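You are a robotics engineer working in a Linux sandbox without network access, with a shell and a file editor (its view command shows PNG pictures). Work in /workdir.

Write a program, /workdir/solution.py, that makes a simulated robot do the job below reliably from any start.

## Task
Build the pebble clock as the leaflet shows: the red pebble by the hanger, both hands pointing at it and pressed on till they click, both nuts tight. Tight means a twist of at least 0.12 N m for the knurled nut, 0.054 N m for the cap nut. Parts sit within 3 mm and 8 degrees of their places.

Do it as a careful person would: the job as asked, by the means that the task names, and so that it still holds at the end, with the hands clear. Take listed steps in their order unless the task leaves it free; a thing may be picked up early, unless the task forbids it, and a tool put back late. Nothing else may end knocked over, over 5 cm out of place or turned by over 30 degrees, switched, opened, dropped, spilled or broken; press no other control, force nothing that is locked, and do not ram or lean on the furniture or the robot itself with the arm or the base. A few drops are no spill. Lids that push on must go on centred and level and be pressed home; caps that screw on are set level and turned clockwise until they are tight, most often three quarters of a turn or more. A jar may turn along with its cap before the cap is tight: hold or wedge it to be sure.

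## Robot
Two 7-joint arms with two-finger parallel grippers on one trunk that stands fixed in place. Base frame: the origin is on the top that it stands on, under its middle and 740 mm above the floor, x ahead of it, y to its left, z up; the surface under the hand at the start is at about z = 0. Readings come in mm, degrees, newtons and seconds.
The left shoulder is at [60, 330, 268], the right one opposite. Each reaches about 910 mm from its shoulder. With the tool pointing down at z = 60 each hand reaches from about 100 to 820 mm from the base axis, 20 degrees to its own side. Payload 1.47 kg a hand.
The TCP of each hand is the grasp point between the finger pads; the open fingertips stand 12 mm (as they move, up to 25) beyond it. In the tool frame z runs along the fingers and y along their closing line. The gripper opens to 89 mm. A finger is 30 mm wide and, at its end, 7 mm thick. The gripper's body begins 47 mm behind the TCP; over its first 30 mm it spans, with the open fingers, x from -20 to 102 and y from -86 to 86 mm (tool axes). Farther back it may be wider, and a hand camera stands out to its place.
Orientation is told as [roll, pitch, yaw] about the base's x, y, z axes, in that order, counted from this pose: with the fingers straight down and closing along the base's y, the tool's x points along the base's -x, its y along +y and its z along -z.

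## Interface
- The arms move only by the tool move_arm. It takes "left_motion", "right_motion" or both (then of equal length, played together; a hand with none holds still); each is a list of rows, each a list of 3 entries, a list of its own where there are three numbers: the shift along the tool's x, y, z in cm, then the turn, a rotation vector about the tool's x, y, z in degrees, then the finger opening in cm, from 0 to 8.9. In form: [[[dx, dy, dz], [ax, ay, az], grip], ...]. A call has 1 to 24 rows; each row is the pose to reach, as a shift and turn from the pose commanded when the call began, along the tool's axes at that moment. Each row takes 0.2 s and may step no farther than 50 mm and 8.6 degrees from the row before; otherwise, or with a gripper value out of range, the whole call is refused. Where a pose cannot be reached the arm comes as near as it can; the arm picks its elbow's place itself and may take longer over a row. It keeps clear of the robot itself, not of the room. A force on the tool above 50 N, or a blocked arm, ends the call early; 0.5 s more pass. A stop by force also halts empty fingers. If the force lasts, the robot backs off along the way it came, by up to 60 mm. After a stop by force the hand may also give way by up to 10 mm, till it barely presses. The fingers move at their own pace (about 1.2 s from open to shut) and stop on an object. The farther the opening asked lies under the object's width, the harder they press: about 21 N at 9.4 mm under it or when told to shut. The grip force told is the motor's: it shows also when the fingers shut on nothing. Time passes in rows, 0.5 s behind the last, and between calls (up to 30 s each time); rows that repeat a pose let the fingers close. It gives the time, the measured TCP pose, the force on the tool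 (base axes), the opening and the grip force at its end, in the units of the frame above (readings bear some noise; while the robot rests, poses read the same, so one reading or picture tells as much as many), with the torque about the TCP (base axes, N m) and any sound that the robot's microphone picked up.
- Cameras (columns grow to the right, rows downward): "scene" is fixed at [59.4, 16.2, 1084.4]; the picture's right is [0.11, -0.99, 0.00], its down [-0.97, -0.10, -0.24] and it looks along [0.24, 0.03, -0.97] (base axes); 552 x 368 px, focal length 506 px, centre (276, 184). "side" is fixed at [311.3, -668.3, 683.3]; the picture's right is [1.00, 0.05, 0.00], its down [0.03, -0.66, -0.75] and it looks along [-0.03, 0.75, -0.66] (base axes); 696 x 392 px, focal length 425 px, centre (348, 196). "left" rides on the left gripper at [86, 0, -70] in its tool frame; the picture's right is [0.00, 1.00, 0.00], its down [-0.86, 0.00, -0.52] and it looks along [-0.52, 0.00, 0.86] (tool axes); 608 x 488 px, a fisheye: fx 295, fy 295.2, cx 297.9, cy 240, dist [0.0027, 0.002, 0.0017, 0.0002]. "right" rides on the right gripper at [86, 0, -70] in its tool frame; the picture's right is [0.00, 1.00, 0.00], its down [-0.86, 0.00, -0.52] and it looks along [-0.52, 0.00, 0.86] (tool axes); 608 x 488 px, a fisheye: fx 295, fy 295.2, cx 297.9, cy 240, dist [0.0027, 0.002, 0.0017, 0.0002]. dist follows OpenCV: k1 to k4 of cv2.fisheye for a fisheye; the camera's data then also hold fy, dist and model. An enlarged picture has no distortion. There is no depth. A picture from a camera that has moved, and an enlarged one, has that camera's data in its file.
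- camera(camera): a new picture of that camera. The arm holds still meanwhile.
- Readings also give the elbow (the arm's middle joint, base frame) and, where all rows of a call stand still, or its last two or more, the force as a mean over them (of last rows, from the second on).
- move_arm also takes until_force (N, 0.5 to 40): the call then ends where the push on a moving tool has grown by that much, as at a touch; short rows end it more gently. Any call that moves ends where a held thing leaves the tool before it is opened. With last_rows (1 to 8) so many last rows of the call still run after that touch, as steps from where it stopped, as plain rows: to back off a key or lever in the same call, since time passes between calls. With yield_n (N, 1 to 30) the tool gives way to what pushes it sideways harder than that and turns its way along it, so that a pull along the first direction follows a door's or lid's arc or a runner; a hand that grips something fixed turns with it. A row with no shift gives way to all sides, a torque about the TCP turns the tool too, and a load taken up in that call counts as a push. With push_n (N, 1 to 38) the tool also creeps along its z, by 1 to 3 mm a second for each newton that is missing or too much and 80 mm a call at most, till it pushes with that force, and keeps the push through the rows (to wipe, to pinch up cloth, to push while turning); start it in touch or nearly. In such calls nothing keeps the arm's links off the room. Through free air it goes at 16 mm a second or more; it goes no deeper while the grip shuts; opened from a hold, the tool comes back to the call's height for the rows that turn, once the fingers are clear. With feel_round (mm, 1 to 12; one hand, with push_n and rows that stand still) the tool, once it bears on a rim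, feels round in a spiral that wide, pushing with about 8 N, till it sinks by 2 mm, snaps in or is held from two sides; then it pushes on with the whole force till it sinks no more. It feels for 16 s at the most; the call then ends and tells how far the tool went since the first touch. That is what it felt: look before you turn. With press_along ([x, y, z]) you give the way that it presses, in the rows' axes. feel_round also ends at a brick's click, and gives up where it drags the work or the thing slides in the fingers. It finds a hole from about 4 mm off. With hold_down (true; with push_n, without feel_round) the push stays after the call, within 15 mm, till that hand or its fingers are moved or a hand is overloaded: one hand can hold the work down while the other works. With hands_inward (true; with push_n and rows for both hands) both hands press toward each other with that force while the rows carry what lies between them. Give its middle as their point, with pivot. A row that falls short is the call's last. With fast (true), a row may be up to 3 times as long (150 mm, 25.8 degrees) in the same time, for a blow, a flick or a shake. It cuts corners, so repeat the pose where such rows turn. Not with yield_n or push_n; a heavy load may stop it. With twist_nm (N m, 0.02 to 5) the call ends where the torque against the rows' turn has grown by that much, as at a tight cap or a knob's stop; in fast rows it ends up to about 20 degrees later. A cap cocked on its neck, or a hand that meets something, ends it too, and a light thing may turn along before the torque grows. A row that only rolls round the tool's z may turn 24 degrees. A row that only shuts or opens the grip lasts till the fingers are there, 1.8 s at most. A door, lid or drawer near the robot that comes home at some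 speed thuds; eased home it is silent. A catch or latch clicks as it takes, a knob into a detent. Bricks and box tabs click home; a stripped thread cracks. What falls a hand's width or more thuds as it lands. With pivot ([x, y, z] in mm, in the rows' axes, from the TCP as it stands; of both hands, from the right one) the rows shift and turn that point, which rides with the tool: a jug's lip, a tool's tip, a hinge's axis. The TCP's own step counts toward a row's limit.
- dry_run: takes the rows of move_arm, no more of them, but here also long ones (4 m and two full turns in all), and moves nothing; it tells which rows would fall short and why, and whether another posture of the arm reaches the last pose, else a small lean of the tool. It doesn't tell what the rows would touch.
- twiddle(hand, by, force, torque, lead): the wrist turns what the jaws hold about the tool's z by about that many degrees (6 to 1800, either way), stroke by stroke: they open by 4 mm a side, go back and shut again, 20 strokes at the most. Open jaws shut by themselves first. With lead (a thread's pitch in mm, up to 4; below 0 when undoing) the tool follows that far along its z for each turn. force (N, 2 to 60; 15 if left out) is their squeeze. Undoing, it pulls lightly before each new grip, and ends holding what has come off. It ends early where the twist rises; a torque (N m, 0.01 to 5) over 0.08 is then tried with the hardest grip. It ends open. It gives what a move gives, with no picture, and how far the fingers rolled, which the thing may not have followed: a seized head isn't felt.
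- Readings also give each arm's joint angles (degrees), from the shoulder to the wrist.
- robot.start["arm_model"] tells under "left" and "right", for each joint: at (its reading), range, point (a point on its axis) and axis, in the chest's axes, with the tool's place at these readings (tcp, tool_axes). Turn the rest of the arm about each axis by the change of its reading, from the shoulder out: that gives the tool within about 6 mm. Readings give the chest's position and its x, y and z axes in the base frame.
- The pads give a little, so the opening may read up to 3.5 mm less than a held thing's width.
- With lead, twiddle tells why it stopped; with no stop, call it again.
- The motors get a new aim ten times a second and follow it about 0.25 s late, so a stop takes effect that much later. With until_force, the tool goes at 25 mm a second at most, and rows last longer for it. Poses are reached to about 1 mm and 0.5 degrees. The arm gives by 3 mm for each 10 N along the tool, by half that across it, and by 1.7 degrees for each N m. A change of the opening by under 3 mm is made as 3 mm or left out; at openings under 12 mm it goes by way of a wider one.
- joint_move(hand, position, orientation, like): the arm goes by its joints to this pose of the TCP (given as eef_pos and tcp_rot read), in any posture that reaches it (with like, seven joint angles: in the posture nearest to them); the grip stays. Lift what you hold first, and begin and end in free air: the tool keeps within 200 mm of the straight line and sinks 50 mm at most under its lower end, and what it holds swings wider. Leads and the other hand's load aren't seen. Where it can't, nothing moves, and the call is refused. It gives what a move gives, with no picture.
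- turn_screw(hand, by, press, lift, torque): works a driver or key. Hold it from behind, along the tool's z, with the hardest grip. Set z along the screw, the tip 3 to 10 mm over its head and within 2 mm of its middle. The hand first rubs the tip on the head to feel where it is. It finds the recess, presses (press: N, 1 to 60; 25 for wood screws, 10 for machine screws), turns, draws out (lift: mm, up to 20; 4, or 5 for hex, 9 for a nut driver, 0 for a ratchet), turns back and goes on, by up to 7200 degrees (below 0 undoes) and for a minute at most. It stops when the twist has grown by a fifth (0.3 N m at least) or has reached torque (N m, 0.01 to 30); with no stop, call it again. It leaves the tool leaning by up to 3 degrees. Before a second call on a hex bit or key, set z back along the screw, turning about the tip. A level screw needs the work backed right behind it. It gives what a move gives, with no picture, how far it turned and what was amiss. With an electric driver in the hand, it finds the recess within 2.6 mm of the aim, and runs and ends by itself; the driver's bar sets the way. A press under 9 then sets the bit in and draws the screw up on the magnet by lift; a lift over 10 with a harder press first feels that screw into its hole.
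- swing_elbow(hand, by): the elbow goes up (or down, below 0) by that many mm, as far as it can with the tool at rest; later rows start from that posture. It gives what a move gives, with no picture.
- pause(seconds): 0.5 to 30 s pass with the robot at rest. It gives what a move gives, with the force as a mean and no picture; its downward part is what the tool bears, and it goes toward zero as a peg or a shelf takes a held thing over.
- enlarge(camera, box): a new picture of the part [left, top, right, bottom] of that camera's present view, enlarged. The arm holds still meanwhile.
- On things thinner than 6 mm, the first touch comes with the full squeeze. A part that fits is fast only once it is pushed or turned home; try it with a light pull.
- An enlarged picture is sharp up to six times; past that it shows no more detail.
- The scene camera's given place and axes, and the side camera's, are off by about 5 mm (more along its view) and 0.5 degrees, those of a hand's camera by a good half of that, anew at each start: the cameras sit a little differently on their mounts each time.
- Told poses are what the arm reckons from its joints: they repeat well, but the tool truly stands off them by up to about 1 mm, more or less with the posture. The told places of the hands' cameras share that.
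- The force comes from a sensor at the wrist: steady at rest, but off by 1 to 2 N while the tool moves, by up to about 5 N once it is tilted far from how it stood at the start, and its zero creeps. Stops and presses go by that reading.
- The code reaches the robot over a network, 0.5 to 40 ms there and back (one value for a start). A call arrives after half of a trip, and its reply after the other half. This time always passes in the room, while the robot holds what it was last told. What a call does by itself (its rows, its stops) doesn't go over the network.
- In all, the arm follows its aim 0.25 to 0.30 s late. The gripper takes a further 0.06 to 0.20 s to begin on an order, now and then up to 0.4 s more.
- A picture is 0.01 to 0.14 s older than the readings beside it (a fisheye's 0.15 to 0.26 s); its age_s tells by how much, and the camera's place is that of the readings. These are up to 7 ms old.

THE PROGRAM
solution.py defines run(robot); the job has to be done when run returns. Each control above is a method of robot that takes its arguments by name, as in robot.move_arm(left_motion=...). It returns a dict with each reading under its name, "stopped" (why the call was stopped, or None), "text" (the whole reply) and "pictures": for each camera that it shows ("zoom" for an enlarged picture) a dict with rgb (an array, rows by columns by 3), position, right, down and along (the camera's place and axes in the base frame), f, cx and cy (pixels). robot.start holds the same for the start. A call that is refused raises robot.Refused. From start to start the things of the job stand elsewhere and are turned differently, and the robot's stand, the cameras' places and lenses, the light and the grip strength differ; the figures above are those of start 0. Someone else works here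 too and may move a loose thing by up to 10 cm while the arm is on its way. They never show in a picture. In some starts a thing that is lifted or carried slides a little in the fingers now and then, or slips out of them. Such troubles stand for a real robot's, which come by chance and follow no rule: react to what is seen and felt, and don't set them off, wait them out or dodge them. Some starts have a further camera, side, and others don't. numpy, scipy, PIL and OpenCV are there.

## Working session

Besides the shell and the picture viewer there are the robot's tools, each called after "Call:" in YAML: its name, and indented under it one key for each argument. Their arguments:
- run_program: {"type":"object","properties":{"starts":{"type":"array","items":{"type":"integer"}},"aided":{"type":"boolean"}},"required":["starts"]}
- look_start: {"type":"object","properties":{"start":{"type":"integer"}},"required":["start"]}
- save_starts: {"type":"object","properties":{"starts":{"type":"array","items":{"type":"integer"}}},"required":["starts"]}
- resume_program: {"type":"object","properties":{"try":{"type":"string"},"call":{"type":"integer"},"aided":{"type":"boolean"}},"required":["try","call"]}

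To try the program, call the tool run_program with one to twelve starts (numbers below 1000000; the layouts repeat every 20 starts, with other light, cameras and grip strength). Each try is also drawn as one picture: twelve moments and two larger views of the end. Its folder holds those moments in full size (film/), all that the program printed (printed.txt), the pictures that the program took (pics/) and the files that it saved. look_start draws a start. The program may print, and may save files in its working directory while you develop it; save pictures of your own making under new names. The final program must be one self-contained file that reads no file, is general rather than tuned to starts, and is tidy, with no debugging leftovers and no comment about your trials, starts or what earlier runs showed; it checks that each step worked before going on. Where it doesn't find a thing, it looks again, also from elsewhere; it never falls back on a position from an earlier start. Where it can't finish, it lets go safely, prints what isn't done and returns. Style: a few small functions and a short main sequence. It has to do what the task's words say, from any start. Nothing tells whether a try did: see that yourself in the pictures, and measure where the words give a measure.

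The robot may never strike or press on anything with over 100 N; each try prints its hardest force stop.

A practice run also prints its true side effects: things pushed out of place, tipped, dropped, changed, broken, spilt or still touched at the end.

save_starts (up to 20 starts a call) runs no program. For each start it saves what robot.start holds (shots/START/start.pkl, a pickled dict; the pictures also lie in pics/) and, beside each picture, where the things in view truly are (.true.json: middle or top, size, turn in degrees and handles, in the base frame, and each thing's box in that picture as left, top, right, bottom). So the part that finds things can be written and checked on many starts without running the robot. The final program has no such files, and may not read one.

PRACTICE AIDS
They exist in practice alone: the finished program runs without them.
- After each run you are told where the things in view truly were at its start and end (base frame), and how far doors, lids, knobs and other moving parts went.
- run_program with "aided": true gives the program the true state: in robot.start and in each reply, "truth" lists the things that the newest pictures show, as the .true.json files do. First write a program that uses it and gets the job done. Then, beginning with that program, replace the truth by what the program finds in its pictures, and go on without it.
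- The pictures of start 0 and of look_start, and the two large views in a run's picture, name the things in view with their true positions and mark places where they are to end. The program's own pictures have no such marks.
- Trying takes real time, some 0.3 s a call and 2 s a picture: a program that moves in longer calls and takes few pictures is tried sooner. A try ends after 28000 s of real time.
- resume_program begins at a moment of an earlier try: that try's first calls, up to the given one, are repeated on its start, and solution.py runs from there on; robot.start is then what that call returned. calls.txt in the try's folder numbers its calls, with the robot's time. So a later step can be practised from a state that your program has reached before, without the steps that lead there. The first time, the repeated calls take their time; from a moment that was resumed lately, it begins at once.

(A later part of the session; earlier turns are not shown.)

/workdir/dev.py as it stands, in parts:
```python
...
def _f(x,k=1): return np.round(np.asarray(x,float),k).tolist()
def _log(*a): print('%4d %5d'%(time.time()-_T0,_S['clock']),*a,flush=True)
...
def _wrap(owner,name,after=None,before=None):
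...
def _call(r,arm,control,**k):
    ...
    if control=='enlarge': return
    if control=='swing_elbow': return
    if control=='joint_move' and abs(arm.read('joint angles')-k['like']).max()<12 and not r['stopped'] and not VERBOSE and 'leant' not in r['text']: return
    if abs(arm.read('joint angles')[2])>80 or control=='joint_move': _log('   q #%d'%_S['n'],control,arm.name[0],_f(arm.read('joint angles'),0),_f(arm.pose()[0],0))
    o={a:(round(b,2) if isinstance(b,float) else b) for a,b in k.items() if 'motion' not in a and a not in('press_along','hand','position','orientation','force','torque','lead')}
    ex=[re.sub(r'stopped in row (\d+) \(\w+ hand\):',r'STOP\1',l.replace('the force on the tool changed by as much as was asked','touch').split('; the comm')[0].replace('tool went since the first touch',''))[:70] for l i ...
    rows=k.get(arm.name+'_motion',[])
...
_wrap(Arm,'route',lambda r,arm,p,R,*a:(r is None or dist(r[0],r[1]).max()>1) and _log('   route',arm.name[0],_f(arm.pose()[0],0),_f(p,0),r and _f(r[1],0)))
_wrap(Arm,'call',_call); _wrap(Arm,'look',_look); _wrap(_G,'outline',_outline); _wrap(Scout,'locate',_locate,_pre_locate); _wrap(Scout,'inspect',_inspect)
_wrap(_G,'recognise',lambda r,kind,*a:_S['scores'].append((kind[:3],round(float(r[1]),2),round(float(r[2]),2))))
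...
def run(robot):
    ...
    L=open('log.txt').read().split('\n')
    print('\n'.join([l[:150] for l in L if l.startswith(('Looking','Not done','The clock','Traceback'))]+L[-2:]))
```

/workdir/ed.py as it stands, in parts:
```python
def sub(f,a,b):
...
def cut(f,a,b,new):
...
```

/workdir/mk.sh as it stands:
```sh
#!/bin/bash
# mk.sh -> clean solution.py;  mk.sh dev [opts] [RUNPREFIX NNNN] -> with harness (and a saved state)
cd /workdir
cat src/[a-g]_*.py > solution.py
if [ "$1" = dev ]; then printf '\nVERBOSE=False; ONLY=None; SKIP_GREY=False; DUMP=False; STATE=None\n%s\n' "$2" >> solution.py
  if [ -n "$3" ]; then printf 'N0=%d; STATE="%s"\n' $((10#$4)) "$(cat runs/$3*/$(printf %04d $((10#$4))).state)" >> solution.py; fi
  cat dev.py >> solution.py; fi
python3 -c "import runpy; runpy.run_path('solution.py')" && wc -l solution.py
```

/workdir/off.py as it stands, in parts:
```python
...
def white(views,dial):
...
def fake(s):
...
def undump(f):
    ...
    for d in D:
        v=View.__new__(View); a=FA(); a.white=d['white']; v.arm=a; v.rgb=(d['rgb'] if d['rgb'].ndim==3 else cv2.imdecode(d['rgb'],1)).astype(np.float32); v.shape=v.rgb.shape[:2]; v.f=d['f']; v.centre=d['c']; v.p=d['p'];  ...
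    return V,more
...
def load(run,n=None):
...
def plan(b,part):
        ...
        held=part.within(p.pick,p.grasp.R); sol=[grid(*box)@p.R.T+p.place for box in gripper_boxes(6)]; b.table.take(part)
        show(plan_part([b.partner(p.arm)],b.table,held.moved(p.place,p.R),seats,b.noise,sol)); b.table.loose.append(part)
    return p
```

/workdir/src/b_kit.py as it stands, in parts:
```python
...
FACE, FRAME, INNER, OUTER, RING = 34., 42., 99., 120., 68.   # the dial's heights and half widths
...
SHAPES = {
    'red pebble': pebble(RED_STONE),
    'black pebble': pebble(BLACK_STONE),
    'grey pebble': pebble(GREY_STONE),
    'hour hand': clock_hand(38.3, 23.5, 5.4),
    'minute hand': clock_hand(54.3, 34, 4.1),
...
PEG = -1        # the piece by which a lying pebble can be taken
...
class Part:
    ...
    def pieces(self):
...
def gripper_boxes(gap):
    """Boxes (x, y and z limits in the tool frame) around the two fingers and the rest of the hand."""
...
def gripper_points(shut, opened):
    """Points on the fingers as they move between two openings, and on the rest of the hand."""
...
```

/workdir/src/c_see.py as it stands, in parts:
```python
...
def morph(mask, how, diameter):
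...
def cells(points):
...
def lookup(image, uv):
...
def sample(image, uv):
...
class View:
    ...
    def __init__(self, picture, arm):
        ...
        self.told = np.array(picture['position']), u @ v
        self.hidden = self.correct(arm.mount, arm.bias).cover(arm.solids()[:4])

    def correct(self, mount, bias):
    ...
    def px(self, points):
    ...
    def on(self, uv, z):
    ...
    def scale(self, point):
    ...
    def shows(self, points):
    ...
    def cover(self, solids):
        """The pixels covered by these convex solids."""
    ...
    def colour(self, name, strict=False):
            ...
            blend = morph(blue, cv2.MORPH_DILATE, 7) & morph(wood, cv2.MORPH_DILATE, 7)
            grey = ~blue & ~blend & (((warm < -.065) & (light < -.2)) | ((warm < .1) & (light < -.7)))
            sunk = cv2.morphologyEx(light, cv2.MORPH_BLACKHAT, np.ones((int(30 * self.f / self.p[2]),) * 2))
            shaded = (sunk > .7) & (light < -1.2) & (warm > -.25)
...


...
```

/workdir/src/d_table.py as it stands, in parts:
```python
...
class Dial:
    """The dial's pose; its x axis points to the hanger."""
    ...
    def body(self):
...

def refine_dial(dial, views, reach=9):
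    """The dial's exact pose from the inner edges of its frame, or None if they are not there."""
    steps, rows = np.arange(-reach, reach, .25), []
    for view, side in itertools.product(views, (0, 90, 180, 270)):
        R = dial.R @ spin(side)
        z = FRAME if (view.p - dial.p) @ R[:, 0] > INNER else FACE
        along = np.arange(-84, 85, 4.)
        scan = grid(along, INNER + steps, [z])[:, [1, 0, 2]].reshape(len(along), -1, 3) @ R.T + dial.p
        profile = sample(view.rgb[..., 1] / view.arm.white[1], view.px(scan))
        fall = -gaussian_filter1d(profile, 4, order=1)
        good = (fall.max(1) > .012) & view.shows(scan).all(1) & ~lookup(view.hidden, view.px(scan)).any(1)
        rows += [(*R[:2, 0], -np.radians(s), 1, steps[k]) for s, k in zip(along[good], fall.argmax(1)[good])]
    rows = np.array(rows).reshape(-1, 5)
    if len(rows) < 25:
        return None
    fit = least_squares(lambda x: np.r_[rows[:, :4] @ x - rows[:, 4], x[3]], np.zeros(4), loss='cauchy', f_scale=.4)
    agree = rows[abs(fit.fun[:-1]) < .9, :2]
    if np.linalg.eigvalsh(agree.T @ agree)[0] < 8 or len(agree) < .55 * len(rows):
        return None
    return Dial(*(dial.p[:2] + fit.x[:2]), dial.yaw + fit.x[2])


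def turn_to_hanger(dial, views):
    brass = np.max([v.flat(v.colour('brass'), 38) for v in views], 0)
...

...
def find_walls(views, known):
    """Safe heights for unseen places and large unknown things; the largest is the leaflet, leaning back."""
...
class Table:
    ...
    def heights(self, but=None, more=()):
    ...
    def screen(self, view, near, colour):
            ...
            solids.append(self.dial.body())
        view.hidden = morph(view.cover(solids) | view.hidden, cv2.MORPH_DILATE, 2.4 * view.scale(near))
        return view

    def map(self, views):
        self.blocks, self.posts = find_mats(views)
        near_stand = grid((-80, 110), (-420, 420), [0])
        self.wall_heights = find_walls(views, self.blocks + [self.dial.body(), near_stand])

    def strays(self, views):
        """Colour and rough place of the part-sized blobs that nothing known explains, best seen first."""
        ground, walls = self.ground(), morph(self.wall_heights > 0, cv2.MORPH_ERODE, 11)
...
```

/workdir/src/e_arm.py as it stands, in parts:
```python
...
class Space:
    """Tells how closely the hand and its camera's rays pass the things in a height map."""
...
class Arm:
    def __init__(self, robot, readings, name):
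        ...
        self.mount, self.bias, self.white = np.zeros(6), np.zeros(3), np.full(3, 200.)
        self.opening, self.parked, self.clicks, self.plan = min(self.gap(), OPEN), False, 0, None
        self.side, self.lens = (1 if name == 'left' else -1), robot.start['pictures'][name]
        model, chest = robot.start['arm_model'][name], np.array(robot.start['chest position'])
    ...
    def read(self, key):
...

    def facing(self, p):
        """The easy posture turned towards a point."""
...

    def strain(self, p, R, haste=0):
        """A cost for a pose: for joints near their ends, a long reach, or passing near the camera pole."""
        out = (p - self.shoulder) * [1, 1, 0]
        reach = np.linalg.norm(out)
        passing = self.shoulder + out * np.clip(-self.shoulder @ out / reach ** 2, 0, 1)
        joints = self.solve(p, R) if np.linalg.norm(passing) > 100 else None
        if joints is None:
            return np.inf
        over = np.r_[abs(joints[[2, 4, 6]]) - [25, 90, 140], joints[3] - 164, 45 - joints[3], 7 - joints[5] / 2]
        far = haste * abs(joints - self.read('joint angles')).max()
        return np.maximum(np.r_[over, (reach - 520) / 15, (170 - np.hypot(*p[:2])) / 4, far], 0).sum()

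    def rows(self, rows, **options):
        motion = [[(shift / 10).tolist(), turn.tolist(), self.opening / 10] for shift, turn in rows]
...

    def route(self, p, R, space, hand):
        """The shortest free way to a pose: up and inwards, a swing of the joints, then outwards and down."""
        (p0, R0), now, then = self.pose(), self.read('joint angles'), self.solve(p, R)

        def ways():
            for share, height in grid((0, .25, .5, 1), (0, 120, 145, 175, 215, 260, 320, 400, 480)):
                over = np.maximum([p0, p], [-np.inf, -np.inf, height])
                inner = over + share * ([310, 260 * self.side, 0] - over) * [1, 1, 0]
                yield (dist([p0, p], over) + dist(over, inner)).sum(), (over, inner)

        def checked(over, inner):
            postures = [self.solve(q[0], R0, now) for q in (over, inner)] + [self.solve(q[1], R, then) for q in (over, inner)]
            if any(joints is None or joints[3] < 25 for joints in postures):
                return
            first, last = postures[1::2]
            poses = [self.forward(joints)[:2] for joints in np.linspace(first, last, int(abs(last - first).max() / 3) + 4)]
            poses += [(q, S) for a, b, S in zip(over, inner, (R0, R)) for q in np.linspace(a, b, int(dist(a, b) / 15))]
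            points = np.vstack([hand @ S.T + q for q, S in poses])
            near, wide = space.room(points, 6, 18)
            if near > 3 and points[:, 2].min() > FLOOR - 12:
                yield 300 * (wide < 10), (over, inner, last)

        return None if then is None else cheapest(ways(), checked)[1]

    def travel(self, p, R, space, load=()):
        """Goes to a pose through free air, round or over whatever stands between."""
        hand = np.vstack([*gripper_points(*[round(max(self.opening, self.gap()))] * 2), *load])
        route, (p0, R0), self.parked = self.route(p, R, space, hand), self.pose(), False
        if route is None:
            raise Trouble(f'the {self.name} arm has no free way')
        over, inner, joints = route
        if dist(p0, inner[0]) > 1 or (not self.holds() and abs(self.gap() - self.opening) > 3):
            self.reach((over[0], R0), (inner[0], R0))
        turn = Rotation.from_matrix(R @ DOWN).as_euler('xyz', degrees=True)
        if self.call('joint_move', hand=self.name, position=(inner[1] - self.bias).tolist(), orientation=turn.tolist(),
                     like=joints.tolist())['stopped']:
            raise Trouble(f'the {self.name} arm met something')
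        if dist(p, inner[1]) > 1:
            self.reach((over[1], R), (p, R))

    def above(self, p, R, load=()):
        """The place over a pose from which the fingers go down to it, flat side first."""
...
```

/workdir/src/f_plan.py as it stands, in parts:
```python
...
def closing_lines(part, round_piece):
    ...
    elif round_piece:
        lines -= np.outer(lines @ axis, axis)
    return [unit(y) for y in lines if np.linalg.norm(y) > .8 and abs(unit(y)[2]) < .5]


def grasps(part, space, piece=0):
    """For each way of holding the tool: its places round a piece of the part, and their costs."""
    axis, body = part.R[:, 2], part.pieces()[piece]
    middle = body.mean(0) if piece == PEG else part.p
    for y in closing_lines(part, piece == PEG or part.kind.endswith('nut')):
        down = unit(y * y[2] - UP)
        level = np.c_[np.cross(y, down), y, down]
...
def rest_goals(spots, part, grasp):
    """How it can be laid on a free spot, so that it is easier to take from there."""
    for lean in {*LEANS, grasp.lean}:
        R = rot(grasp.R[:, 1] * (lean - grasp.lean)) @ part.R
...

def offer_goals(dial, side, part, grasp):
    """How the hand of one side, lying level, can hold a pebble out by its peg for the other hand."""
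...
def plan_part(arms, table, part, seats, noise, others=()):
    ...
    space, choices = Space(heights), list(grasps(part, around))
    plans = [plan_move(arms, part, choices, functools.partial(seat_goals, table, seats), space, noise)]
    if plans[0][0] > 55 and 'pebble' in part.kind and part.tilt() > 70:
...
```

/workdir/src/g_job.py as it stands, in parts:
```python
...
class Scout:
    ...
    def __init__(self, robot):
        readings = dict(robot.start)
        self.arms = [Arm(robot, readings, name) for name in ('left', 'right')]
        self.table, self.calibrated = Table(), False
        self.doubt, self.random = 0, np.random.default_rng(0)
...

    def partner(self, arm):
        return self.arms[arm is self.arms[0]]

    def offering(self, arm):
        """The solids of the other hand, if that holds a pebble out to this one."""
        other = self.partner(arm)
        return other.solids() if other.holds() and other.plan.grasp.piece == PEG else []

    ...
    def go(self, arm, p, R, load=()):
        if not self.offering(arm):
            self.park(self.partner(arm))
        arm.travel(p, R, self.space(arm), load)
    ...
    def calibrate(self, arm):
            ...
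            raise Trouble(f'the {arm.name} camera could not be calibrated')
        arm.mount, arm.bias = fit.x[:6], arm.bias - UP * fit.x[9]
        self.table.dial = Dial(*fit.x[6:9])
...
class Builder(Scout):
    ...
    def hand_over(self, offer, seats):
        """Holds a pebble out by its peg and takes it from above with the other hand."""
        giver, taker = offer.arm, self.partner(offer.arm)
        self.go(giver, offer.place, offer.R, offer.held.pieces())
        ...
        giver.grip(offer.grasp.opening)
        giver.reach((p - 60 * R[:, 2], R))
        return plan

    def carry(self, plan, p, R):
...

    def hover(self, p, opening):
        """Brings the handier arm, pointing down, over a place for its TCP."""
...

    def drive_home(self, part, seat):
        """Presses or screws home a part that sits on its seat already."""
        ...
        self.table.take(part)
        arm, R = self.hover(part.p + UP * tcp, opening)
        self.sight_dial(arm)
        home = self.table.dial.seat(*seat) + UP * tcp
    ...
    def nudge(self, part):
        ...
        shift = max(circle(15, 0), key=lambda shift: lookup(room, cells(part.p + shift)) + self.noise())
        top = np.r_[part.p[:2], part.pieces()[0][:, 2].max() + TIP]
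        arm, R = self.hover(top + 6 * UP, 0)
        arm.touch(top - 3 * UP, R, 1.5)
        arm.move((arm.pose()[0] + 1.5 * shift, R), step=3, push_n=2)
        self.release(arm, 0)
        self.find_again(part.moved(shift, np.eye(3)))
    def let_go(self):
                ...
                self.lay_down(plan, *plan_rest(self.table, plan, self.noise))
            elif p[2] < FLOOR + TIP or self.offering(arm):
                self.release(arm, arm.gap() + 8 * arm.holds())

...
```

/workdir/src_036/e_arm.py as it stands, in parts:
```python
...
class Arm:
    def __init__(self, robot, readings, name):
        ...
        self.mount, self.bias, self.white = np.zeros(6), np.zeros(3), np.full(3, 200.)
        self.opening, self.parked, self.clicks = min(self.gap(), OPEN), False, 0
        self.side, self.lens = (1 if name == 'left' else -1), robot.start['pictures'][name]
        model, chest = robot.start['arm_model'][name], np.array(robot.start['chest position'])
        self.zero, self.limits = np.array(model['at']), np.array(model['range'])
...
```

```bash
cd /workdir && for s in 0 2 3 4 6 7 10 13; do echo -n "$s: "; grep "inspect.*grey p \[[^]]*, 43.0\]" runs/039_start$s/log.txt | sed -E 's/.* sc ([0-9.]+) fill ([-0-9.]+) (..).*/\1\/\2/' | tr '\n' ' '; echo -n " | held: ";  grep "inspect.*grey p \[[^]]*, [6-9].\..\]" runs/039_start$s/log.txt | sed -E 's/.* sc ([0-9.]+) fill ([-0-9.]+) (..).*/\2/' | tr '\n' ' '; echo; done; grep -h "locate" runs/039_start*/log.txt | grep -c None;  grep -h "locate" runs/039_start*/log.txt | wc -l; grep "inspect.* NO" runs/039_start*/log.txt | cut -c10-150 | sed 's/log.txt: *[0-9]* *[0-9]*//'
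```

```text
0: 0.81/0.99 0.37/0.84 0.84/1.00 0.58/1.00 0.80/0.99 0.91/0.97 0.82/0.99 0.90/1.00 0.79/0.97 0.82/0.97 0.77/0.99  | held: 1.00 0.99 0.99 1.00 0.98 1.00 0.98 -1.00 1.00 0.98 
2: 0.84/0.99 0.80/1.00 0.81/1.00  | held: 0.99 0.99 1.00 
3: 0.85/0.99 0.91/0.99 0.87/0.99 0.89/0.99 0.90/0.99 0.93/0.99 0.91/1.00 0.93/1.00  | held: 0.99 1.00 1.00 1.00 1.00 1.00 1.00 1.00 
4: 0.94/0.99 0.94/0.99 0.78/1.00 0.92/0.99 0.92/0.99 0.93/0.99 0.92/0.98 0.86/0.99  | held: 0.99 1.00 0.99 0.98 -1.00 0.99 1.00 0.99 
6: 0.91/0.99 0.93/0.99 0.92/0.99 0.90/0.99 0.86/0.99 0.87/0.99 0.92/1.00 0.91/1.00  | held: 1.00 0.99 0.99 0.97 -1.00 -1.00 0.99 -1.00 
7: 0.84/1.00  | held: 0.99 
10: 0.89/0.99 0.90/0.99 0.83/0.99 0.93/0.99 0.82/0.99 0.61/1.00 0.85/0.99 0.85/1.00  | held: 0.99 0.99 0.99 1.00 0.99 1.00 0.99 -1.00 
13: 0.89/0.99 0.85/0.99 0.86/0.99 0.91/0.99 0.93/0.99 0.94/0.99 0.91/0.99 0.91/0.99  | held: 0.99 0.99 1.00 0.98 -1.00 1.00 1.00 1.00 
23
176
start0/  inspect #609 black  [297.9, 2.3, 98.3] t1 h-118 n 100 sc 0.41 fill 1.00 NO ('d', [-0.0, 0.0, 0.0], [-1.0, 1.0, -0.
start0/  inspect #755 grey p [357.8, 34.0, 43.0] t0 h130 n 82 sc 0.37 fill 0.84 NO ('d', [2.5, -0.5, 1.7], [-0.0, -1.0, -15
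start0/  inspect #968 grey p [340.9, 126.5, 93.1] t0 h-155 n 10 sc 0.00 fill -1.00 NO ('d', [-0.9, -0.0, -0.0], [-0.0, -0.0
start0/  inspect #1058 hour h [302.1, 71.8, 50.0] t0 h-4 n 2 sc 0.00 fill -1.00 NO ('d', [0.0, 0.0, 0.0], [0.0, 0.0, 0.0]) 
start10/  inspect #344 grey p [264.2, 309.7, 29.6] t0 h-155 n 83 sc 0.00 fill 0.55 NO ('d', [1.0, 0.1, 0.1], [-0.0, 0.0, -2
start10/  inspect #393 grey p [319.8, 365.4, 29.5] t0 h-130 n 107 sc 0.00 fill 0.70 NO ('d', [-0.1, -0.1, -0.0], [-0.0, 0.0
start10/  inspect #648 grey p [245.1, -9.4, 93.0] t0 h40 n 7 sc 0.00 fill -1.00 NO ('d', [0.0, 0.0, 0.0], [0.0, 0.0, 0.0]) 
start13/  inspect #588 grey p [339.9, 18.5, 92.7] t0 h-162 n 9 sc 0.00 fill -1.00 NO ('d', [0.0, 0.0, 0.0], [0.0, 0.0, 0.0]
start3/  inspect #596 hour h [326.2, 70.4, 49.8] t0 h-5 n 1 sc 0.00 fill -1.00 NO ('d', [0.0, 0.0, 0.0], [0.0, 0.0, 0.0]) |
start4/  inspect #454 grey p [257.5, 14.0, 93.0] t0 h52 n 4 sc 0.00 fill -1.00 NO ('d', [0.0, 0.0, 0.0], [0.0, 0.0, 0.0]) |
start4/  inspect #570 hour h [291.6, 74.4, 49.2] t0 h0 n 1 sc 0.00 fill -1.00 NO ('d', [0.0, 0.0, 0.0], [0.0, 0.0, 0.0]) | 
start4/  inspect #599 minute [291.2, 73.8, 59.0] t0 h0 n 7 sc 0.00 fill -1.00 NO ('d', [0.0, 0.0, 0.0], [0.0, 0.0, 0.0]) | 
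start6/  inspect #244 red pe [384.0, 30.6, 43.0] t0 h-141 n 0 sc 0.00 fill -1.00 NO ('d', [0.0, 0.0, 0.0], [0.0, 0.0, 0.0])
start6/  inspect #329 red pe [384.8, 29.0, 43.0] t0 h48 n 68 sc 0.42 fill 0.90 NO ('d', [0.9, -1.6, 13.1], [-1.0, -0.0, -15
start6/  inspect #537 grey p [264.3, 82.4, 92.7] t0 h-50 n 5 sc 0.00 fill -1.00 NO ('d', [0.0, 0.0, 0.0], [0.0, 0.0, 0.0]) 
start6/  inspect #562 grey p [255.2, 15.5, 93.1] t0 h-155 n 9 sc 0.00 fill -1.00 NO ('d', [0.0, 0.0, 0.0], [0.0, 0.0, 0.0])
start6/  inspect #614 grey p [370.3, -2.8, 92.9] t0 h-171 n 9 sc 0.00 fill -1.00 NO ('d', [0.0, 0.0, 0.0], [0.0, 0.0, 0.0])
start6/  inspect #645 hour h [317.7, 39.2, 49.9] t0 h-9 n 3 sc 0.00 fill -1.00 NO ('d', [0.0, 0.0, 0.0], [0.0, 0.0, 0.0]) |
start6/  inspect #664 hour h [318.1, 39.5, 47.9] t1 h-5 n 3 sc 0.00 fill -1.00 NO ('d', [0.0, 0.0, 0.0], [0.0, 0.0, 0.0]) |
start6/  inspect #666 hour h [318.1, 39.5, 47.9] t1 h-9 n 3 sc 0.00 fill -1.00 NO ('d', [0.0, 0.0, 0.0], [0.0, 0.0, 0.0]) |
start6/  inspect #747 minute [316.5, 41.8, 82.7] t1 h-9 n 17 sc 0.00 fill 0.65 NO ('d', [-1.2, 0.0, -0.0], [0.0, -0.0, -2.0
start6/  inspect #761 minute [317.4, 39.9, 58.3] t0 h-9 n 6 sc 0.00 fill -1.00 NO ('d', [0.0, 0.0, 0.0], [0.0, 0.0, 0.0]) |
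```

```bash
cd /workdir && cp -r src src_039 && cat ed.py && cat > e18.py <<'EOF'
from ed import *
E='src/e_arm.py'; G='src/g_job.py'; F='src/f_plan.py'; D='src/d_table.py'; C='src/c_see.py'
sub(E,'''        self.opening, self.parked, self.clicks, self.plan = min(self.gap(), OPEN), False, 0, None
''','''        self.opening, self.parked, self.clicks = min(self.gap(), OPEN), False, 0
        self.other = self.plan = None
''')
sub(E,'''    def facing(self, p):''','''    def balls(self, joints):
        """The middles of balls, 100 mm across, that cover the forearm, the wrist and the hand."""
        p, R, points, _ = self.forward(joints)
        hand = np.array([[0, 0, -15], [0, 0, -85], [62, 0, -82], [0, 0, -170], [0, 0, -240]]) @ R.T + p
        return np.vstack([np.linspace(points[3], points[4], 7), hand])

    def clearance(self, joints):
        """How well the arm keeps off the scene camera's pole and the other arm's shoulder."""
        balls = self.balls(joints)[:, :2]
        return min(dist(balls, [-10, 0]).min() - 100, dist(balls, [80, -310 * self.side]).min() - 178)

    def facing(self, p):''')
cut(E,'''    def strain(self''','''    def rows(self''','''    def strain(self, p, R, haste=0):
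        """A cost for a pose: for joints near their ends, a long reach, or nearness to the stand."""
        joints = self.solve(p, R)
        if joints is None or self.clearance(joints) < 0:
            return np.inf
        over = np.r_[abs(joints[[2, 4, 6]]) - [25, 90, 140], joints[3] - 164, 45 - joints[3], 7 - joints[5] / 2]
        place = (dist(p[:2], self.shoulder[:2]) - 520) / 15, (170 - np.hypot(*p[:2])) / 4
        return np.maximum(np.r_[over, place, haste * abs(joints - self.read('joint angles')).max()], 0).sum()

''')
cut(E,'''    def route(self''','''    def above(self''','''    def route(self, p, R, space, hand):
        """The shortest free way to a pose: up and inwards, a swing of the joints, then outwards and down."""
        (p0, R0), now, then = self.pose(), self.read('joint angles'), self.solve(p, R)
        theirs = self.other.balls(self.other.read('joint angles'))

        def room(joints):
            return min(self.clearance(joints), dist(self.balls(joints)[:, None], theirs).min() - 120)

        def ways():
            for share, height in grid((0, .25, .5, 1), (0, 120, 145, 175, 215, 260, 320, 400, 480)):
                over = np.maximum([p0, p], [-np.inf, -np.inf, height])
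                inner = over + share * ([310, 260 * self.side, 0] - over) * [1, 1, 0]
                yield (dist([p0, p], over) + dist(over, inner)).sum(), (over, inner)

        def checked(over, inner):
            keys = [now, self.solve(over[0], R0, now), self.solve(inner[0], R0, now),
                    self.solve(inner[1], R, then), self.solve(over[1], R, then), then]
            if any(joints is None or joints[3] < 25 for joints in keys[1:]):
                return
            legs = [np.linspace(a, b, int(abs(b - a).max() / 3) + 2) for a, b in zip(keys, keys[1:])]
            poses = [self.forward(joints)[:2] for joints in legs[2]]
            poses += [(q, S) for a, b, S in zip(over, inner, (R0, R)) for q in np.linspace(a, b, int(dist(a, b) / 15))]
            points = np.vstack([hand @ S.T + q for q, S in poses])
            near, wide = space.room(points, 6, 18)
            if near > 3 and points[:, 2].min() > FLOOR - 12:
                closer = min(0, room(now), room(then)) - min(map(room, np.vstack(legs)[::2]))
                if closer < 8:
                    yield 300 * (wide < 10), (over, inner, keys[3])

        return None if then is None else cheapest(ways(), checked)[1]

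    def swing(self, p, R, joints, splits=3):
        """Goes to a pose by the joints; a swing that the arm refuses is made in halves."""
        turn = Rotation.from_matrix(R @ DOWN).as_euler('xyz', degrees=True)
        try:
            stopped = self.call('joint_move', hand=self.name, position=(p - self.bias).tolist(),
                                orientation=turn.tolist(), like=joints.tolist())['stopped']
        except self.robot.Refused:
            if not splits:
                raise
            half = (self.read('joint angles') + joints) / 2
            self.swing(*self.forward(half)[:2], half, splits - 1)
            return self.swing(p, R, joints, splits - 1)
        if stopped:
            raise Trouble(f'the {self.name} arm met something')

    def travel(self, p, R, space, load=()):
        """Goes to a pose through free air, round or over whatever stands between, and comes to rest."""
        hand = np.vstack([*gripper_points(*[round(max(self.opening, self.gap()))] * 2), *load])
        route, (p0, R0), self.parked = self.route(p, R, space, hand), self.pose(), False
        if route is None:
            raise Trouble(f'the {self.name} arm has no free way')
        over, inner, joints = route
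        if dist(p0, inner[0]) > 1 or (not self.holds() and abs(self.gap() - self.opening) > 3):
            self.reach((over[0], R0), (inner[0], R0))
        self.swing(inner[1], R, joints)
        if dist(p, inner[1]) > 1:
            self.reach((over[1], R), (p, R))
        else:
            self.call('pause', seconds=.6)

''')
sub(G,'''        self.arms = [Arm(robot, readings, name) for name in ('left', 'right')]
''','''        self.arms = left, right = [Arm(robot, readings, name) for name in ('left', 'right')]
        left.other, right.other = right, left
''')
sub(G,'''    def partner(self, arm):
        return self.arms[arm is self.arms[0]]

''','')
sub(G,'''        other = self.partner(arm)
        return other.solids() if other.holds() and other.plan.grasp.piece == PEG else []''','''        return arm.other.solids() if arm.other.holds() and arm.other.plan.grasp.piece == PEG else []''')
sub(G,'self.park(self.partner(arm))','self.park(arm.other)')
sub(G,'offer.arm, self.partner(offer.arm)','offer.arm, offer.arm.other')
sub(G,'''        giver.reach((p - 60 * R[:, 2], R))
''','''        giver.reach((p - 60 * R[:, 2], R))
        self.park(taker)
''')
sub(G,'arm.mount, arm.bias = fit.x[:6], arm.bias - UP * fit.x[9]','arm.mount, arm.bias = fit.x[:6], -UP * fit.x[9]')
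sub(G,'''            elif p[2] < FLOOR + TIP or self.offering(arm):
''','''            elif p[2] < FLOOR + TIP or arm.holds() or self.offering(arm):
                if arm.holds() and not self.offering(arm):
                    arm.touch(p * [1, 1, 0], R)
''')
# face grips and rolls
sub(F,'''        lines -= np.outer(lines @ axis, axis)
    return [unit(y) for y in lines if''','''        lines -= np.outer(lines @ axis, axis)
    if 'pebble' not in part.kind:
        lines = [*lines, axis, -axis]
    return [unit(y) for y in lines if''')
cut(F,'''    for lean in {*LEANS, grasp.lean}:''','''def offer_goals''','''    y = grasp.R[:, 1]
    for lean, roll in [(lean, 0) for lean in {*LEANS, grasp.lean}] + [(0, -40), (0, 40)]:
        R = rot(unit(np.cross(y, UP)) * roll) @ rot(y * (lean - grasp.lean)) @ part.R
        height, tilt = -(np.vstack(SHAPES[part.kind]) @ R[2]).min(), angle(R[:, 2], UP)
        cost = min(5 * tilt, max(115 - tilt, 0) / 2) if 'pebble' in part.kind else tilt / 3 + 2 * max(tilt - 52, 0)
        yield cost + (abs(lean) + abs(roll)) / 8, SimpleNamespace(
            R=R, places=spots + UP * (height + .3), yaws=YAWS, reach=height - 1.6, slack=6, seats=None)


''')
# colours
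sub(C,'''        self.hidden = self.correct(arm.mount, arm.bias).cover(arm.solids()[:4])
''','''        self.hidden = self.correct(arm.mount, arm.bias).cover(arm.solids()[:7])
        self.pale = np.ones(self.shape, bool)       # where a light grey pixel need not be a stone
''')
sub(C,'''            grey = ~blue & ~blend & (((warm < -.065) & (light < -.2)) | ((warm < .1) & (light < -.7)))
''','''            stone = np.where(self.pale, (warm < -.065) & (light < -.2), warm < .05)
            grey = ~blue & ~blend & (stone | ((warm < .1) & (light < -.7)))
''')
sub(D,'''        view.hidden = morph(view.cover(solids) | view.hidden, cv2.MORPH_DILATE, 2.4 * view.scale(near))
        return view
''','''        view.hidden = morph(view.cover(solids) | view.hidden, cv2.MORPH_DILATE, 2.4 * view.scale(near))
        return self.mark_pale(view)

    def mark_pale(self, view):
        ground = view.on(np.indices(view.shape[::-1]).T, 0)
        view.pale = view.cover([self.dial.body()]) | (lookup(self.wall_heights, cells(ground)) > 0)
        return view
''')
sub(D,'''        self.wall_heights = find_walls(views, self.blocks + [self.dial.body(), near_stand])
''','''        self.wall_heights = find_walls(views, self.blocks + [self.dial.body(), near_stand])
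        for view in views:
            self.mark_pale(view)
''')
cut(D,'''def refine_dial''','''def turn_to_hanger''','''def refine_dial(dial, views, reach=9):
    """The dial's exact pose from the inner edges of its frame, or None if they are not where they should be."""
    steps, rows, shown = np.arange(-reach, reach, .25), [], 0
    for view, side in itertools.product(views, (0, 90, 180, 270)):
        R = dial.R @ spin(side)
        z = FRAME if (view.p - dial.p) @ R[:, 0] > INNER else FACE
        along = np.arange(-84, 85, 4.)
        scan = grid(along, INNER + steps, [z])[:, [1, 0, 2]].reshape(len(along), -1, 3) @ R.T + dial.p
        profile = sample(view.rgb[..., 1] / view.arm.white[1], view.px(scan))
        fall = -gaussian_filter1d(profile, 4, order=1)
        clear = view.shows(scan).all(1) & ~lookup(view.hidden, view.px(scan)).any(1)
        good, shown = clear & (fall.max(1) > .012), shown + clear.sum()
        rows += [(*R[:2, 0], -np.radians(s), 1, steps[k]) for s, k in zip(along[good], fall.argmax(1)[good])]
    rows = np.array(rows).reshape(-1, 5)
    fit = least_squares(lambda x: np.r_[rows[:, :4] @ x - rows[:, 4], x * [.05, .05, .1, 1]], np.zeros(4),
                        loss='cauchy', f_scale=.4)
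    if (abs(fit.fun[:-4]) < .9).sum() < .4 * shown:
        return None
    return Dial(*(dial.p[:2] + fit.x[:2]), dial.yaw + fit.x[2])


''')
sub('off.py',"v.told=(v.p,v.A);","v.told=(v.p,v.A); v.pale=np.ones(v.shape,bool);")
sub('off.py',"gripper_boxes(v.gap)[:4]","gripper_boxes(v.gap)[:7]")
sub('off.py',"b.partner(p.arm)","p.arm.other")
EOF
python3 e18.py && cat > t21.py <<'EOF'
from off import *
for run,n in (('039_start0',-1),('039_start2',-1),('039_start7',0),('039_start7',-1),('039_start10',-1),('039_start13',-3)):
    b=load(run,n); print(run,n)
    for part in list(b.table.loose):
        if min(dist(part.p[:2],a.shoulder[:2]) for a in b.arms)<215 or (part.tilt()>60 and 'pebble' not in part.kind): t=time.time(); plan(b,part)
EOF
python3 t21.py
```

```text
def sub(f,a,b):
    f='/workdir/'+f; s=open(f).read(); assert s.count(a)==1,(f,s.count(a),a); open(f,'w').write(s.replace(a,b))
def cut(f,a,b,new):
    f='/workdir/'+f; s=open(f).read(); assert s.count(a)==1,(f,s.count(a),a); i=s.index(a); j=s.index(b,i) if b else len(s); open(f,'w').write(s[:i]+new+s[j:])
039_start0 -1
   minute [ 195. -307.    9.] t26 r yaw -124 lean -35 off 12.5 dep 3.2 hold 2.5 rest [ 520. -305.   33.] t40 [120.4, 63.0] 
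039_start2 -1
   grey p [216. 310.  29.] t0 l yaw -223 lean -35 off 10.7 dep 5.4 hold 1.5 seat [278.  77.  65.] t0 [38.0] 
   grey p [217. 366.  29.] t0 l yaw -194 lean -28 off 9.0 dep 5.4 hold 3.0 seat [276.  77.  65.] t0 [32.5] 
  none [inf, inf]
   cap nu [ 248. -250.   13.] t20 l yaw 6 lean 46 off -10.7 dep 0.0 hold 0.1 rest [ 471. -260.   33.] t16 [inf, 102.7] 
   minute [ 199. -373.    6.] t0 r yaw -156 lean -28 off 12.5 dep 2.0 hold 2.0 seat [222.  36.  83.] t0 [59.3] 
039_start7 0
   grey p [214. 205.  31.] t0 l yaw -198 lean -20 off 9.0 dep 7.2 hold 3.7 seat [319.  33.  64.] t0 [26.0] 
   grey p [214. 261.  31.] t0 l yaw -214 lean -28 off 9.0 dep 6.3 hold 3.5 seat [322.  33.  65.] t0 [25.6] 
   grey p [214. 317.  31.] t0 l yaw -205 lean -28 off 9.0 dep 6.3 hold 3.4 seat [303. -83.  65.] t0 [31.7] 
   grey p [270. 316.  30.] t0 r yaw -78 lean 0 off 0.0 dep 7.2 hold 5.0 seat [321.  33.  61.] t0 [23.8] 
   knurle [ 240. -257.   19.] t0 r yaw -164 lean -20 off -0.0 dep 3.2 hold 3.1 rest [ 505. -300.   29.] t20 [inf, 25.5] 
   cap nu [ 212. -301.   13.] t0 r yaw -175 lean -28 off 12.5 dep 2.0 hold 2.2 rest [ 490. -375.   31.] t0 [inf, 34.5] 
   hour h [ 154. -214.   14.] t0 r yaw -133 lean -20 off 12.5 dep 2.0 hold 2.0 seat [279. -23.  73.] t0 [73.9, 38.1] 
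   minute [  44. -203.    6.] t0 r yaw -116 lean -28 off 12.5 dep 2.0 hold 2.0 seat [278. -20.  83.] t0 [77.6, 39.7] 
039_start7 -1
   grey p [214. 261.  31.] t0 l yaw -214 lean -28 off 9.0 dep 6.3 hold 3.5 seat [233. -68.  65.] t0 [25.6] 
   grey p [214. 317.  31.] t0 l yaw -205 lean -28 off 9.0 dep 6.3 hold 3.4 seat [233. -68.  65.] t0 [31.7] 
   grey p [270. 316.  30.] t0 r yaw -78 lean 0 off 0.0 dep 7.2 hold 5.0 seat [211. -39.  61.] t0 [23.8] 
   hour h [ 154. -214.   14.] t0 r yaw -163 lean -35 off 12.5 dep 3.2 hold 2.5 rest [ 486. -376.   31.] t15 [76.9, 33.3] 
   minute [  44. -203.    5.] t0 r yaw -116 lean -28 off 12.5 dep 2.0 hold 2.0 seat [275. -15.  83.] t0 [63.7] 
   cap nu [ 211. -303.   13.] t0 r yaw -171 lean -28 off 12.5 dep 2.0 hold 1.9 rest [ 475. -300.   31.] t0 [inf, 33.9] 
039_start10 -1
   minute [ 204. -312.   14.] t0 r yaw -149 lean -28 off 12.5 dep 2.0 hold 2.0 seat [284.  48.  83.] t0 [56.9] 
  none [inf, inf]
039_start13 -3
   minute [ 187. -258.    6.] t0 r yaw -214 lean -28 off 12.5 dep 2.0 hold 2.0 seat [282.  48.  83.] t0 [64.8] 
```

```bash
cd /workdir && cat > t21.py <<'EOF'
from off import *
for run,n in (('039_start2',-1),('039_start10',-1),('039_start10',0)):
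    b=load(run,n); t=b.table
    for part in t.loose:
        if part.kind in('hour hand','cap nut'):
            print(run,part.kind,part.p.round(1),'axis',part.R[:,2].round(2),'blade',part.R[:,0].round(2),'low',part.points()[:,2].min().round(1))
            around=Space(t.heights(but=part,more=part.pieces()[1:])); G=list(grasps(part,around)); print(len(G))
            G.sort(key=lambda g:g[2].min())
            for g,pl,c in G[:8]:
                k=c.argmin(); print('   y',g.R[:,1].round(2),'lean',g.lean,'w %.1f'%g.width,GRIPS[k],'cost %.0f'%c[k],[round(a.strain(pl[k],g.R)) if np.isfinite(a.strain(pl[k],g.R)) else 'x' for a in b.arms])
            H=t.heights(but=part); u,v=cells(part.p).astype(int); print(H[v-30:v+31:6,u-30:u+31:6].astype(int))
EOF
python3 t21.py
```

```text
039_start2 hour hand [ 199.6 -124.9    8.9] axis [0.04 1.   0.  ] blade [-1.    0.04 -0.08] low 1.4
0
[[8 8 8 8 0 0 0 0 0 0 0]
 [8 8 8 8 0 0 0 0 0 0 0]
 [8 8 8 8 0 0 0 0 0 0 0]
 [8 8 8 8 0 0 0 0 0 0 0]
 [8 8 8 8 0 0 0 0 0 0 0]
 [8 8 8 8 0 0 0 0 0 0 0]
 [8 8 8 8 0 0 0 0 0 0 0]
 [8 8 8 8 0 0 0 0 0 0 0]
 [8 8 8 8 0 0 0 0 0 0 0]
 [8 8 8 8 0 0 0 0 0 0 0]
 [8 8 8 8 0 0 0 0 0 0 0]]
039_start2 cap nut [ 247.5 -249.5   12.7] axis [0.34 0.04 0.94] blade [ 0.23  0.97 -0.12] low 6.0
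1
   y [-0.11  0.99 -0.  ] lean 46 w 13.7 [-10.7   0. ] cost 73 [6, 'x']
[[ 8  8  8  8  8  8  8  8  8  8  8]
 [ 8  8  8  8  8  8  8  8  8  8  8]
 [ 8  8  8  8  8  8  8  8  8  8  8]
 [ 8  8  8 14 14  8  8  8  8  8  8]
 [ 8  8  8 19 14  8  8  8  8  8  8]
 [ 8  8  8  8  8  8  8  8  8  8  8]
 [ 8  8  8  8  8  8  8  8  8  8  8]
 [ 8  8  8  8  8  8  8  8  8  8  8]
 [ 8  8  8  8  8  8  8  8  8  8  8]
 [ 8  8  8  8  8  8  8  8  8  8  8]
 [ 8  8  8  8  8  8  8  8  8  8  8]]
039_start10 cap nut [ 288.  -264.    13.2] axis [-0. -0.  1.] blade [0.35 0.94 0.  ] low 8.6
103
   y [-0.85 -0.52 -0.  ] lean 0 w 13.7 [9.  3.2] cost 16 [7, 12]
   y [0.85 0.52 0.  ] lean 0 w 13.7 [-9.   3.2] cost 16 [37, 12]
   y [-0.85 -0.52 -0.  ] lean -10 w 13.7 [10.7  3.2] cost 20 [7, 9]
   y [0.85 0.52 0.  ] lean 10 w 13.7 [-10.7   3.2] cost 20 [38, 9]
   y [1.   0.02 0.  ] lean 0 w 13.7 [-12.5   3.2] cost 22 [27, 11]
   y [-1.   -0.02 -0.  ] lean 0 w 13.7 [12.5  3.2] cost 22 [7, 11]
   y [-0.69 -0.72 -0.  ] lean 0 w 13.7 [12.5  3.2] cost 22 [7, 13]
   y [0.69 0.72 0.  ] lean 0 w 13.7 [-12.5   3.2] cost 22 [21, 13]
[[ 8  8  8  8  8  8  8  8  8  8  8]
 [ 8  8  8  8  8  8  8  8  8  8  8]
 [ 8  8  8  8  8  8  8  8  8  8  8]
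 [ 8  8  8  8  8  8  8  8  8  8  8]
 [ 8  8  8  8  8  8  8  8  8  8  8]
 [ 8  8  8  8  8  8  8  8  8  8  8]
 [ 8  8 14 19 14  8  8  8  8  8  8]
 [ 8  8  8 14  8  8  8  8  8  8  8]
 [ 8  8  8  8  8  8  8  8  8  8  8]
 [ 8  8  8  8  8  8  8  8  8  8  8]
 [ 8  8  8  8  8  8  8  8  8  8  8]]
039_start10 hour hand [ 205.5 -166.8    8.5] axis [-1.   -0.03 -0.01] blade [-0.02  0.38  0.92] low 1.0
0
[[0 0 0 0 0 0 0 0 0 0 0]
 [0 0 0 0 0 0 0 0 0 0 0]
 [0 0 0 0 0 0 0 0 0 0 0]
 [0 0 0 0 0 0 0 0 0 0 0]
 [0 0 0 0 0 0 0 0 0 0 0]
 [0 0 0 0 0 0 0 0 0 0 0]
 [0 0 0 0 0 0 0 0 0 0 0]
 [8 8 8 8 8 0 0 0 0 0 0]
 [8 8 8 8 8 8 8 8 8 0 0]
 [8 8 8 8 8 8 8 8 8 0 0]
 [8 8 8 8 8 8 8 8 8 0 0]]
039_start10 cap nut [ 288.  -264.    13.2] axis [-0. -0.  1.] blade [0.35 0.94 0.  ] low 8.6
104
   y [-0.69 -0.72 -0.  ] lean -20 w 13.7 [12.5  2. ] cost 26 [9, 1]
   y [0.69 0.72 0.  ] lean 20 w 13.7 [-12.5   2. ] cost 26 [28, 10]
   y [-0.69 -0.72 -0.  ] lean -28 w 13.7 [12.5  2. ] cost 27 ['x', 0]
   y [0.69 0.72 0.  ] lean 30 w 13.7 [-12.5   2. ] cost 28 ['x', 17]
   y [-0.69 -0.72 -0.  ] lean -35 w 13.7 [12.5  2. ] cost 28 ['x', 0]
   y [-0.96 -0.28 -0.  ] lean 38 w 13.7 [-12.5   2. ] cost 29 [22, 14]
   y [-0.85 -0.52 -0.  ] lean 38 w 13.7 [-12.5   2. ] cost 29 [23, 16]
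   y [-0.96 -0.28 -0.  ] lean 0 w 13.7 [7.  3.2] cost 29 [7, 12]
[[ 8  8  8  8  8  8  8  8  8  8  8]
 [ 8  8  8  8  8  8  8  8  8  8  8]
 [ 8  8  8  8  8  8  8  8  8  8  8]
 [ 8  8  8  8  8  8  8  8  8  8  8]
 [ 8  8  8  8  8  8  8  8  8  8  8]
 [ 8  8  8  8  8  8  8  8  8  8  8]
 [ 8  8 14 19 14  8  8  8  8  8  8]
 [ 8  8  8 14  8  8  8  8  8  8 23]
 [ 8  8  8  8  8  8  8  8  8  8  8]
 [ 8  8  8  8  8  8  8  8  8  8  8]
 [ 8  8  8  8  8  8  8  8  8  8  8]]
039_start10 hour hand [ 205.6 -157.5    8.9] axis [-1.  -0.1 -0. ] blade [-0.1   0.99 -0.08] low 1.5
1
   y [ 0.1  -0.99 -0.05] lean 54 w 14.9 [-12.5   0. ] cost 74 ['x', 'x']
[[0 0 0 0 0 0 0 0 0 0 0]
 [0 0 0 0 0 0 0 0 0 0 0]
 [0 0 0 0 0 0 0 0 0 0 0]
 [0 0 0 0 0 0 0 0 0 0 0]
 [0 0 0 0 0 0 0 0 0 0 0]
 [0 0 0 0 0 0 0 0 0 0 0]
 [0 0 0 0 0 0 0 0 0 0 0]
 [8 8 8 8 8 0 0 0 0 0 0]
 [8 8 8 8 8 8 8 8 0 0 0]
 [8 8 8 8 8 8 8 0 0 0 0]
 [8 8 8 8 8 8 8 0 0 0 0]]
```

```bash
cd /workdir && cat > e19.py <<'EOF'
from ed import *
E='src/e_arm.py'; G='src/g_job.py'; F='src/f_plan.py'; D='src/d_table.py'; C='src/c_see.py'
sub(F,'''    if 'pebble' not in part.kind:
        lines = [*lines, axis, -axis]
''','')
sub(F,'''def grasps(part, space, piece=0):
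    """For each way of holding the tool: its places round a piece of the part, and their costs."""
    axis, body = part.R[:, 2], part.pieces()[piece]
    middle = body.mean(0) if piece == PEG else part.p
    for y in closing_lines(part, piece == PEG or part.kind.endswith('nut')):
''','''def grasps(part, space, piece=0, faces=False):
    """For each way of holding the tool: its places round a piece of the part, and their costs.

    A flat part on its edge can also be taken by the upper half of its faces."""
    axis, body = part.R[:, 2], part.pieces()[piece] + 4 * faces * UP
    middle = body.mean(0) if piece == PEG or faces else part.p
    for y in (axis, -axis) if faces else closing_lines(part, piece == PEG or part.kind.endswith('nut')):
''')
sub(F,'''    plans = [plan_move(arms, part, choices, functools.partial(seat_goals''','''    if part.kind.endswith(('hand', 'knurled nut')) and abs(part.R[2, 2]) < .4:
        choices += grasps(part, space, faces=True)
    plans = [plan_move(arms, part, choices, functools.partial(seat_goals''')
cut(G,'''    def hover(self''','''    def drive_home''','''    def hover(self, p, opening, leans=(0,)):
        """Brings the handier arm over a place for its fingertips, and gives the tool's pose for that place."""
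        space, hand, options = Space(self.table.heights()), gripper_points(opening, opening), []
        for arm, yaw, lean in itertools.product(self.arms, YAWS, leans):
            R = tool(yaw, lean)
            tcp = p - R @ [-14 * np.sign(lean), 0, TIP]
            options.append((space.crowding(tcp, R, hand) + abs(lean) + 4 * arm.parked + self.noise(), (arm, tcp, R)))
        choice = cheapest(options, lambda arm, tcp, R: [(arm.strain(tcp, R), (arm, tcp, R))])[1]
        if choice is None:
            raise Trouble('a part is out of reach')
        arm, tcp, R = choice
        arm.opening, arm.clicks = opening, 0
        self.go(arm, arm.above(tcp, R), R)
        return choice

''')
sub(G,'''        arm, R = self.hover(part.p + UP * tcp, opening)
''','''        arm, _, R = self.hover(part.p + UP * (tcp - TIP), opening)
''')
sub(G,'''        top = np.r_[part.p[:2], part.pieces()[0][:, 2].max() + TIP]
        arm, R = self.hover(top + 6 * UP, 0)
        arm.touch(top - 3 * UP, R, 1.5)
        arm.move((arm.pose()[0] + 1.5 * shift, R), step=3, push_n=2)
''','''        arm, p, R = self.hover(np.r_[part.p[:2], part.pieces()[0][:, 2].max() + 6], 0, (0, -20, 20, -35))
        arm.reach((p, R))
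        arm.touch(p - 9 * UP, R, 1.5)
        arm.move((arm.pose()[0] + 1.5 * shift, R), step=3, push_n=2, press_along=(-UP @ R).tolist())
''')
EOF
python3 e19.py; cat > t21.py <<'EOF'
from off import *
for run,n in (('039_start2',-1),('039_start10',-1),('039_start10',0)):
    b=load(run,n); t=b.table
    for part in t.loose:
        if part.kind in('hour hand',): plan(b,part)
EOF
python3 t21.py
```

```text
   hour h [ 200. -125.    9.] t90 r yaw -182 lean -20 off 13.9 dep -1.8 hold -1.8 rest [ 460. -272.   36.] t50 [inf, 44.9] 
   hour h [ 205. -167.    8.] t90 r yaw -89 lean -20 off 13.9 dep -1.8 hold -1.8 rest [ 532. -247.   31.] t50 [inf, 54.0] 
   hour h [ 206. -157.    9.] t90 r yaw -84 lean -20 off 13.9 dep -1.8 hold -1.8 rest [ 534. -247.   31.] t50 [inf, 52.7] 
```

```bash
cd /workdir && cat > e20.py <<'EOF'
from ed import *
sub('dev.py',"    if control=='swing_elbow': return\n","    if control=='pause': return\n")
sub('dev.py',"and abs(arm.read('joint angles')-k['like']).max()<12 and","and abs(arm.read('joint angles')-k['like']).max()<25 and")
sub('dev.py',"_wrap(Arm,'call',_call);","""_wrap(Arm,'swing',None,lambda arm,p,R,joints,splits=3:splits<3 and _log('   half',splits,arm.name[0],_f(arm.read('joint angles'),0),_f(joints,0),_f(p,0)))
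_ls=least_squares
def least_squares(f,x,**k):
    r=_ls(f,x,**k)
    if len(x)==10: _log(' resid %.2f %.2f'%(np.median(abs(r.fun)),np.percentile(abs(r.fun),90)))
    return r
_wrap(Arm,'call',_call);""")
sub('dev.py',"    print('\\n'.join([l[:150] for l in L if l.startswith(('Looking','Not done','The clock','Traceback'))]+L[-2:]))","    print('\\n'.join(['%s x%d'%(l[:110].replace('Looking again: ',''),L.count(l)) for l in dict.fromkeys(L) if l.startswith(('Looking','Not done','The clock','Traceback','While'))]+L[-2:]))")
sub('dev.py',"re.sub(r'stopped in row","re.sub(r'stops so far.*|stopped in row")
sub('dev.py',"r'STOP\\1'","lambda m:'STOP'+m[1] if m[1] else ''")
EOF
python3 e20.py; ./mk.sh dev; cat > t22.py <<'EOF'
from off import *
# refine_dial on the dumped failures, and route timing
for f in ('runs/039_start0/0880_nodial.pk','runs/039_start0/0204_nodial.pk'):
    V,m=undump(f); d=Dial(*m['dial']); r=refine_dial(d,V,16); r2=r and refine_dial(r,V,3); print(m['dial'],r and (r.p,r.yaw),r2 and (r2.p,r2.yaw))
    for sh in ((30,0),(0,40),(60,60)): print(refine_dial(Dial(d.p[0]+sh[0],d.p[1]+sh[1],d.yaw),V,16))
b=load('039_start0',0); a=b.arms[0]; t=time.time(); sp=b.space(a)
r=a.route(np.array([250,620,300.]),tool(-90),sp,np.vstack(gripper_points(89,89))); print(r,time.time()-t)
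t=time.time(); r=a.route(np.array([300,-100,120.]),tool(90),sp,np.vstack(gripper_points(89,89))); print(r,time.time()-t)
a=b.arms[1]; t=time.time(); r=a.route(np.array([250,-620,300.]),tool(-180),sp,np.vstack(gripper_points(89,89))); print(r,time.time()-t)
for s in range(20):
    b=fake(s); print(s,[(round(a.clearance(a.read('joint angles'))), a.route(np.array([250,620*a.side,300.]),tool(-135+45*a.side),b.space(a),np.vstack(gripper_points(89,89))) is not None) for a in b.arms],end='; ')
EOF
python3 t22.py
```

```text
1692 solution.py
(np.float64(295.6012000582254), np.float64(67.14517015683175), np.float64(355.093557267078), np.float64(0.0)) (array([295.53231037,  67.14460866,   0.        ]), np.float64(355.07950291815786)) None
<off.Dial object at 0x7f6ad73c96e0>
None
None
(np.float64(301.1719417425777), np.float64(72.56502044895059), np.float64(355.4753535897395), np.float64(0.0)) (array([301.1596725 ,  72.11756317,   0.        ]), np.float64(355.338642679417)) (array([301.44254054,  72.10041917,   0.        ]), np.float64(355.4464980267397))
None
<off.Dial object at 0x7f6ad7426a80>
None
(array([[364.2, 526.9, 366.9],
       [250. , 620. , 300. ]]), array([[364.2, 526.9, 366.9],
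       [250. , 620. , 300. ]]), array([-5.67767398e+01, -2.57879427e+01,  5.75277348e-04,  1.29820142e+02,
       -9.55845714e-03,  7.59638800e+01,  3.32203582e+01])) 0.2489757537841797
None 0.7623100280761719
(array([[ 462.6,   -9. ,  320. ],
       [ 250. , -620. ,  320. ]]), array([[ 462.6,   -9. ,  320. ],
       [ 250. , -620. ,  320. ]]), array([-5.67532098e+01, -2.58445941e+01, -2.58480431e-05,  1.26607109e+02,
        7.14732199e-04,  7.92377868e+01, -5.67559802e+01])) 0.060630083084106445
0 [(174, True), (207, True)]; 1 [(212, True), (165, True)]; 2 [(159, True), (200, True)]; 3 [(118, True), (206, True)]; 4 [(206, True), (174, True)]; 5 [(158, True), (197, True)]; 6 [(326, True), (205, True)]; 7 [(156, True), (204, True)]; 8 [(326, True), (204, True)]; 9 [(171, True), (203, True)]; 10 [(116, True), (238, True)]; 11 [(159, True), (240, True)]; 12 [(326, True), (255, True)]; 13 [(215, True), (196, True)]; 14 [(103, True), (208, True)]; 15 [(155, True), (199, True)]; 16 [(140, True), (205, True)]; 17 [(167, True), (168, True)]; 18 [(109, True), (197, True)]; 19 [(171, True), (198, True)]; 
```

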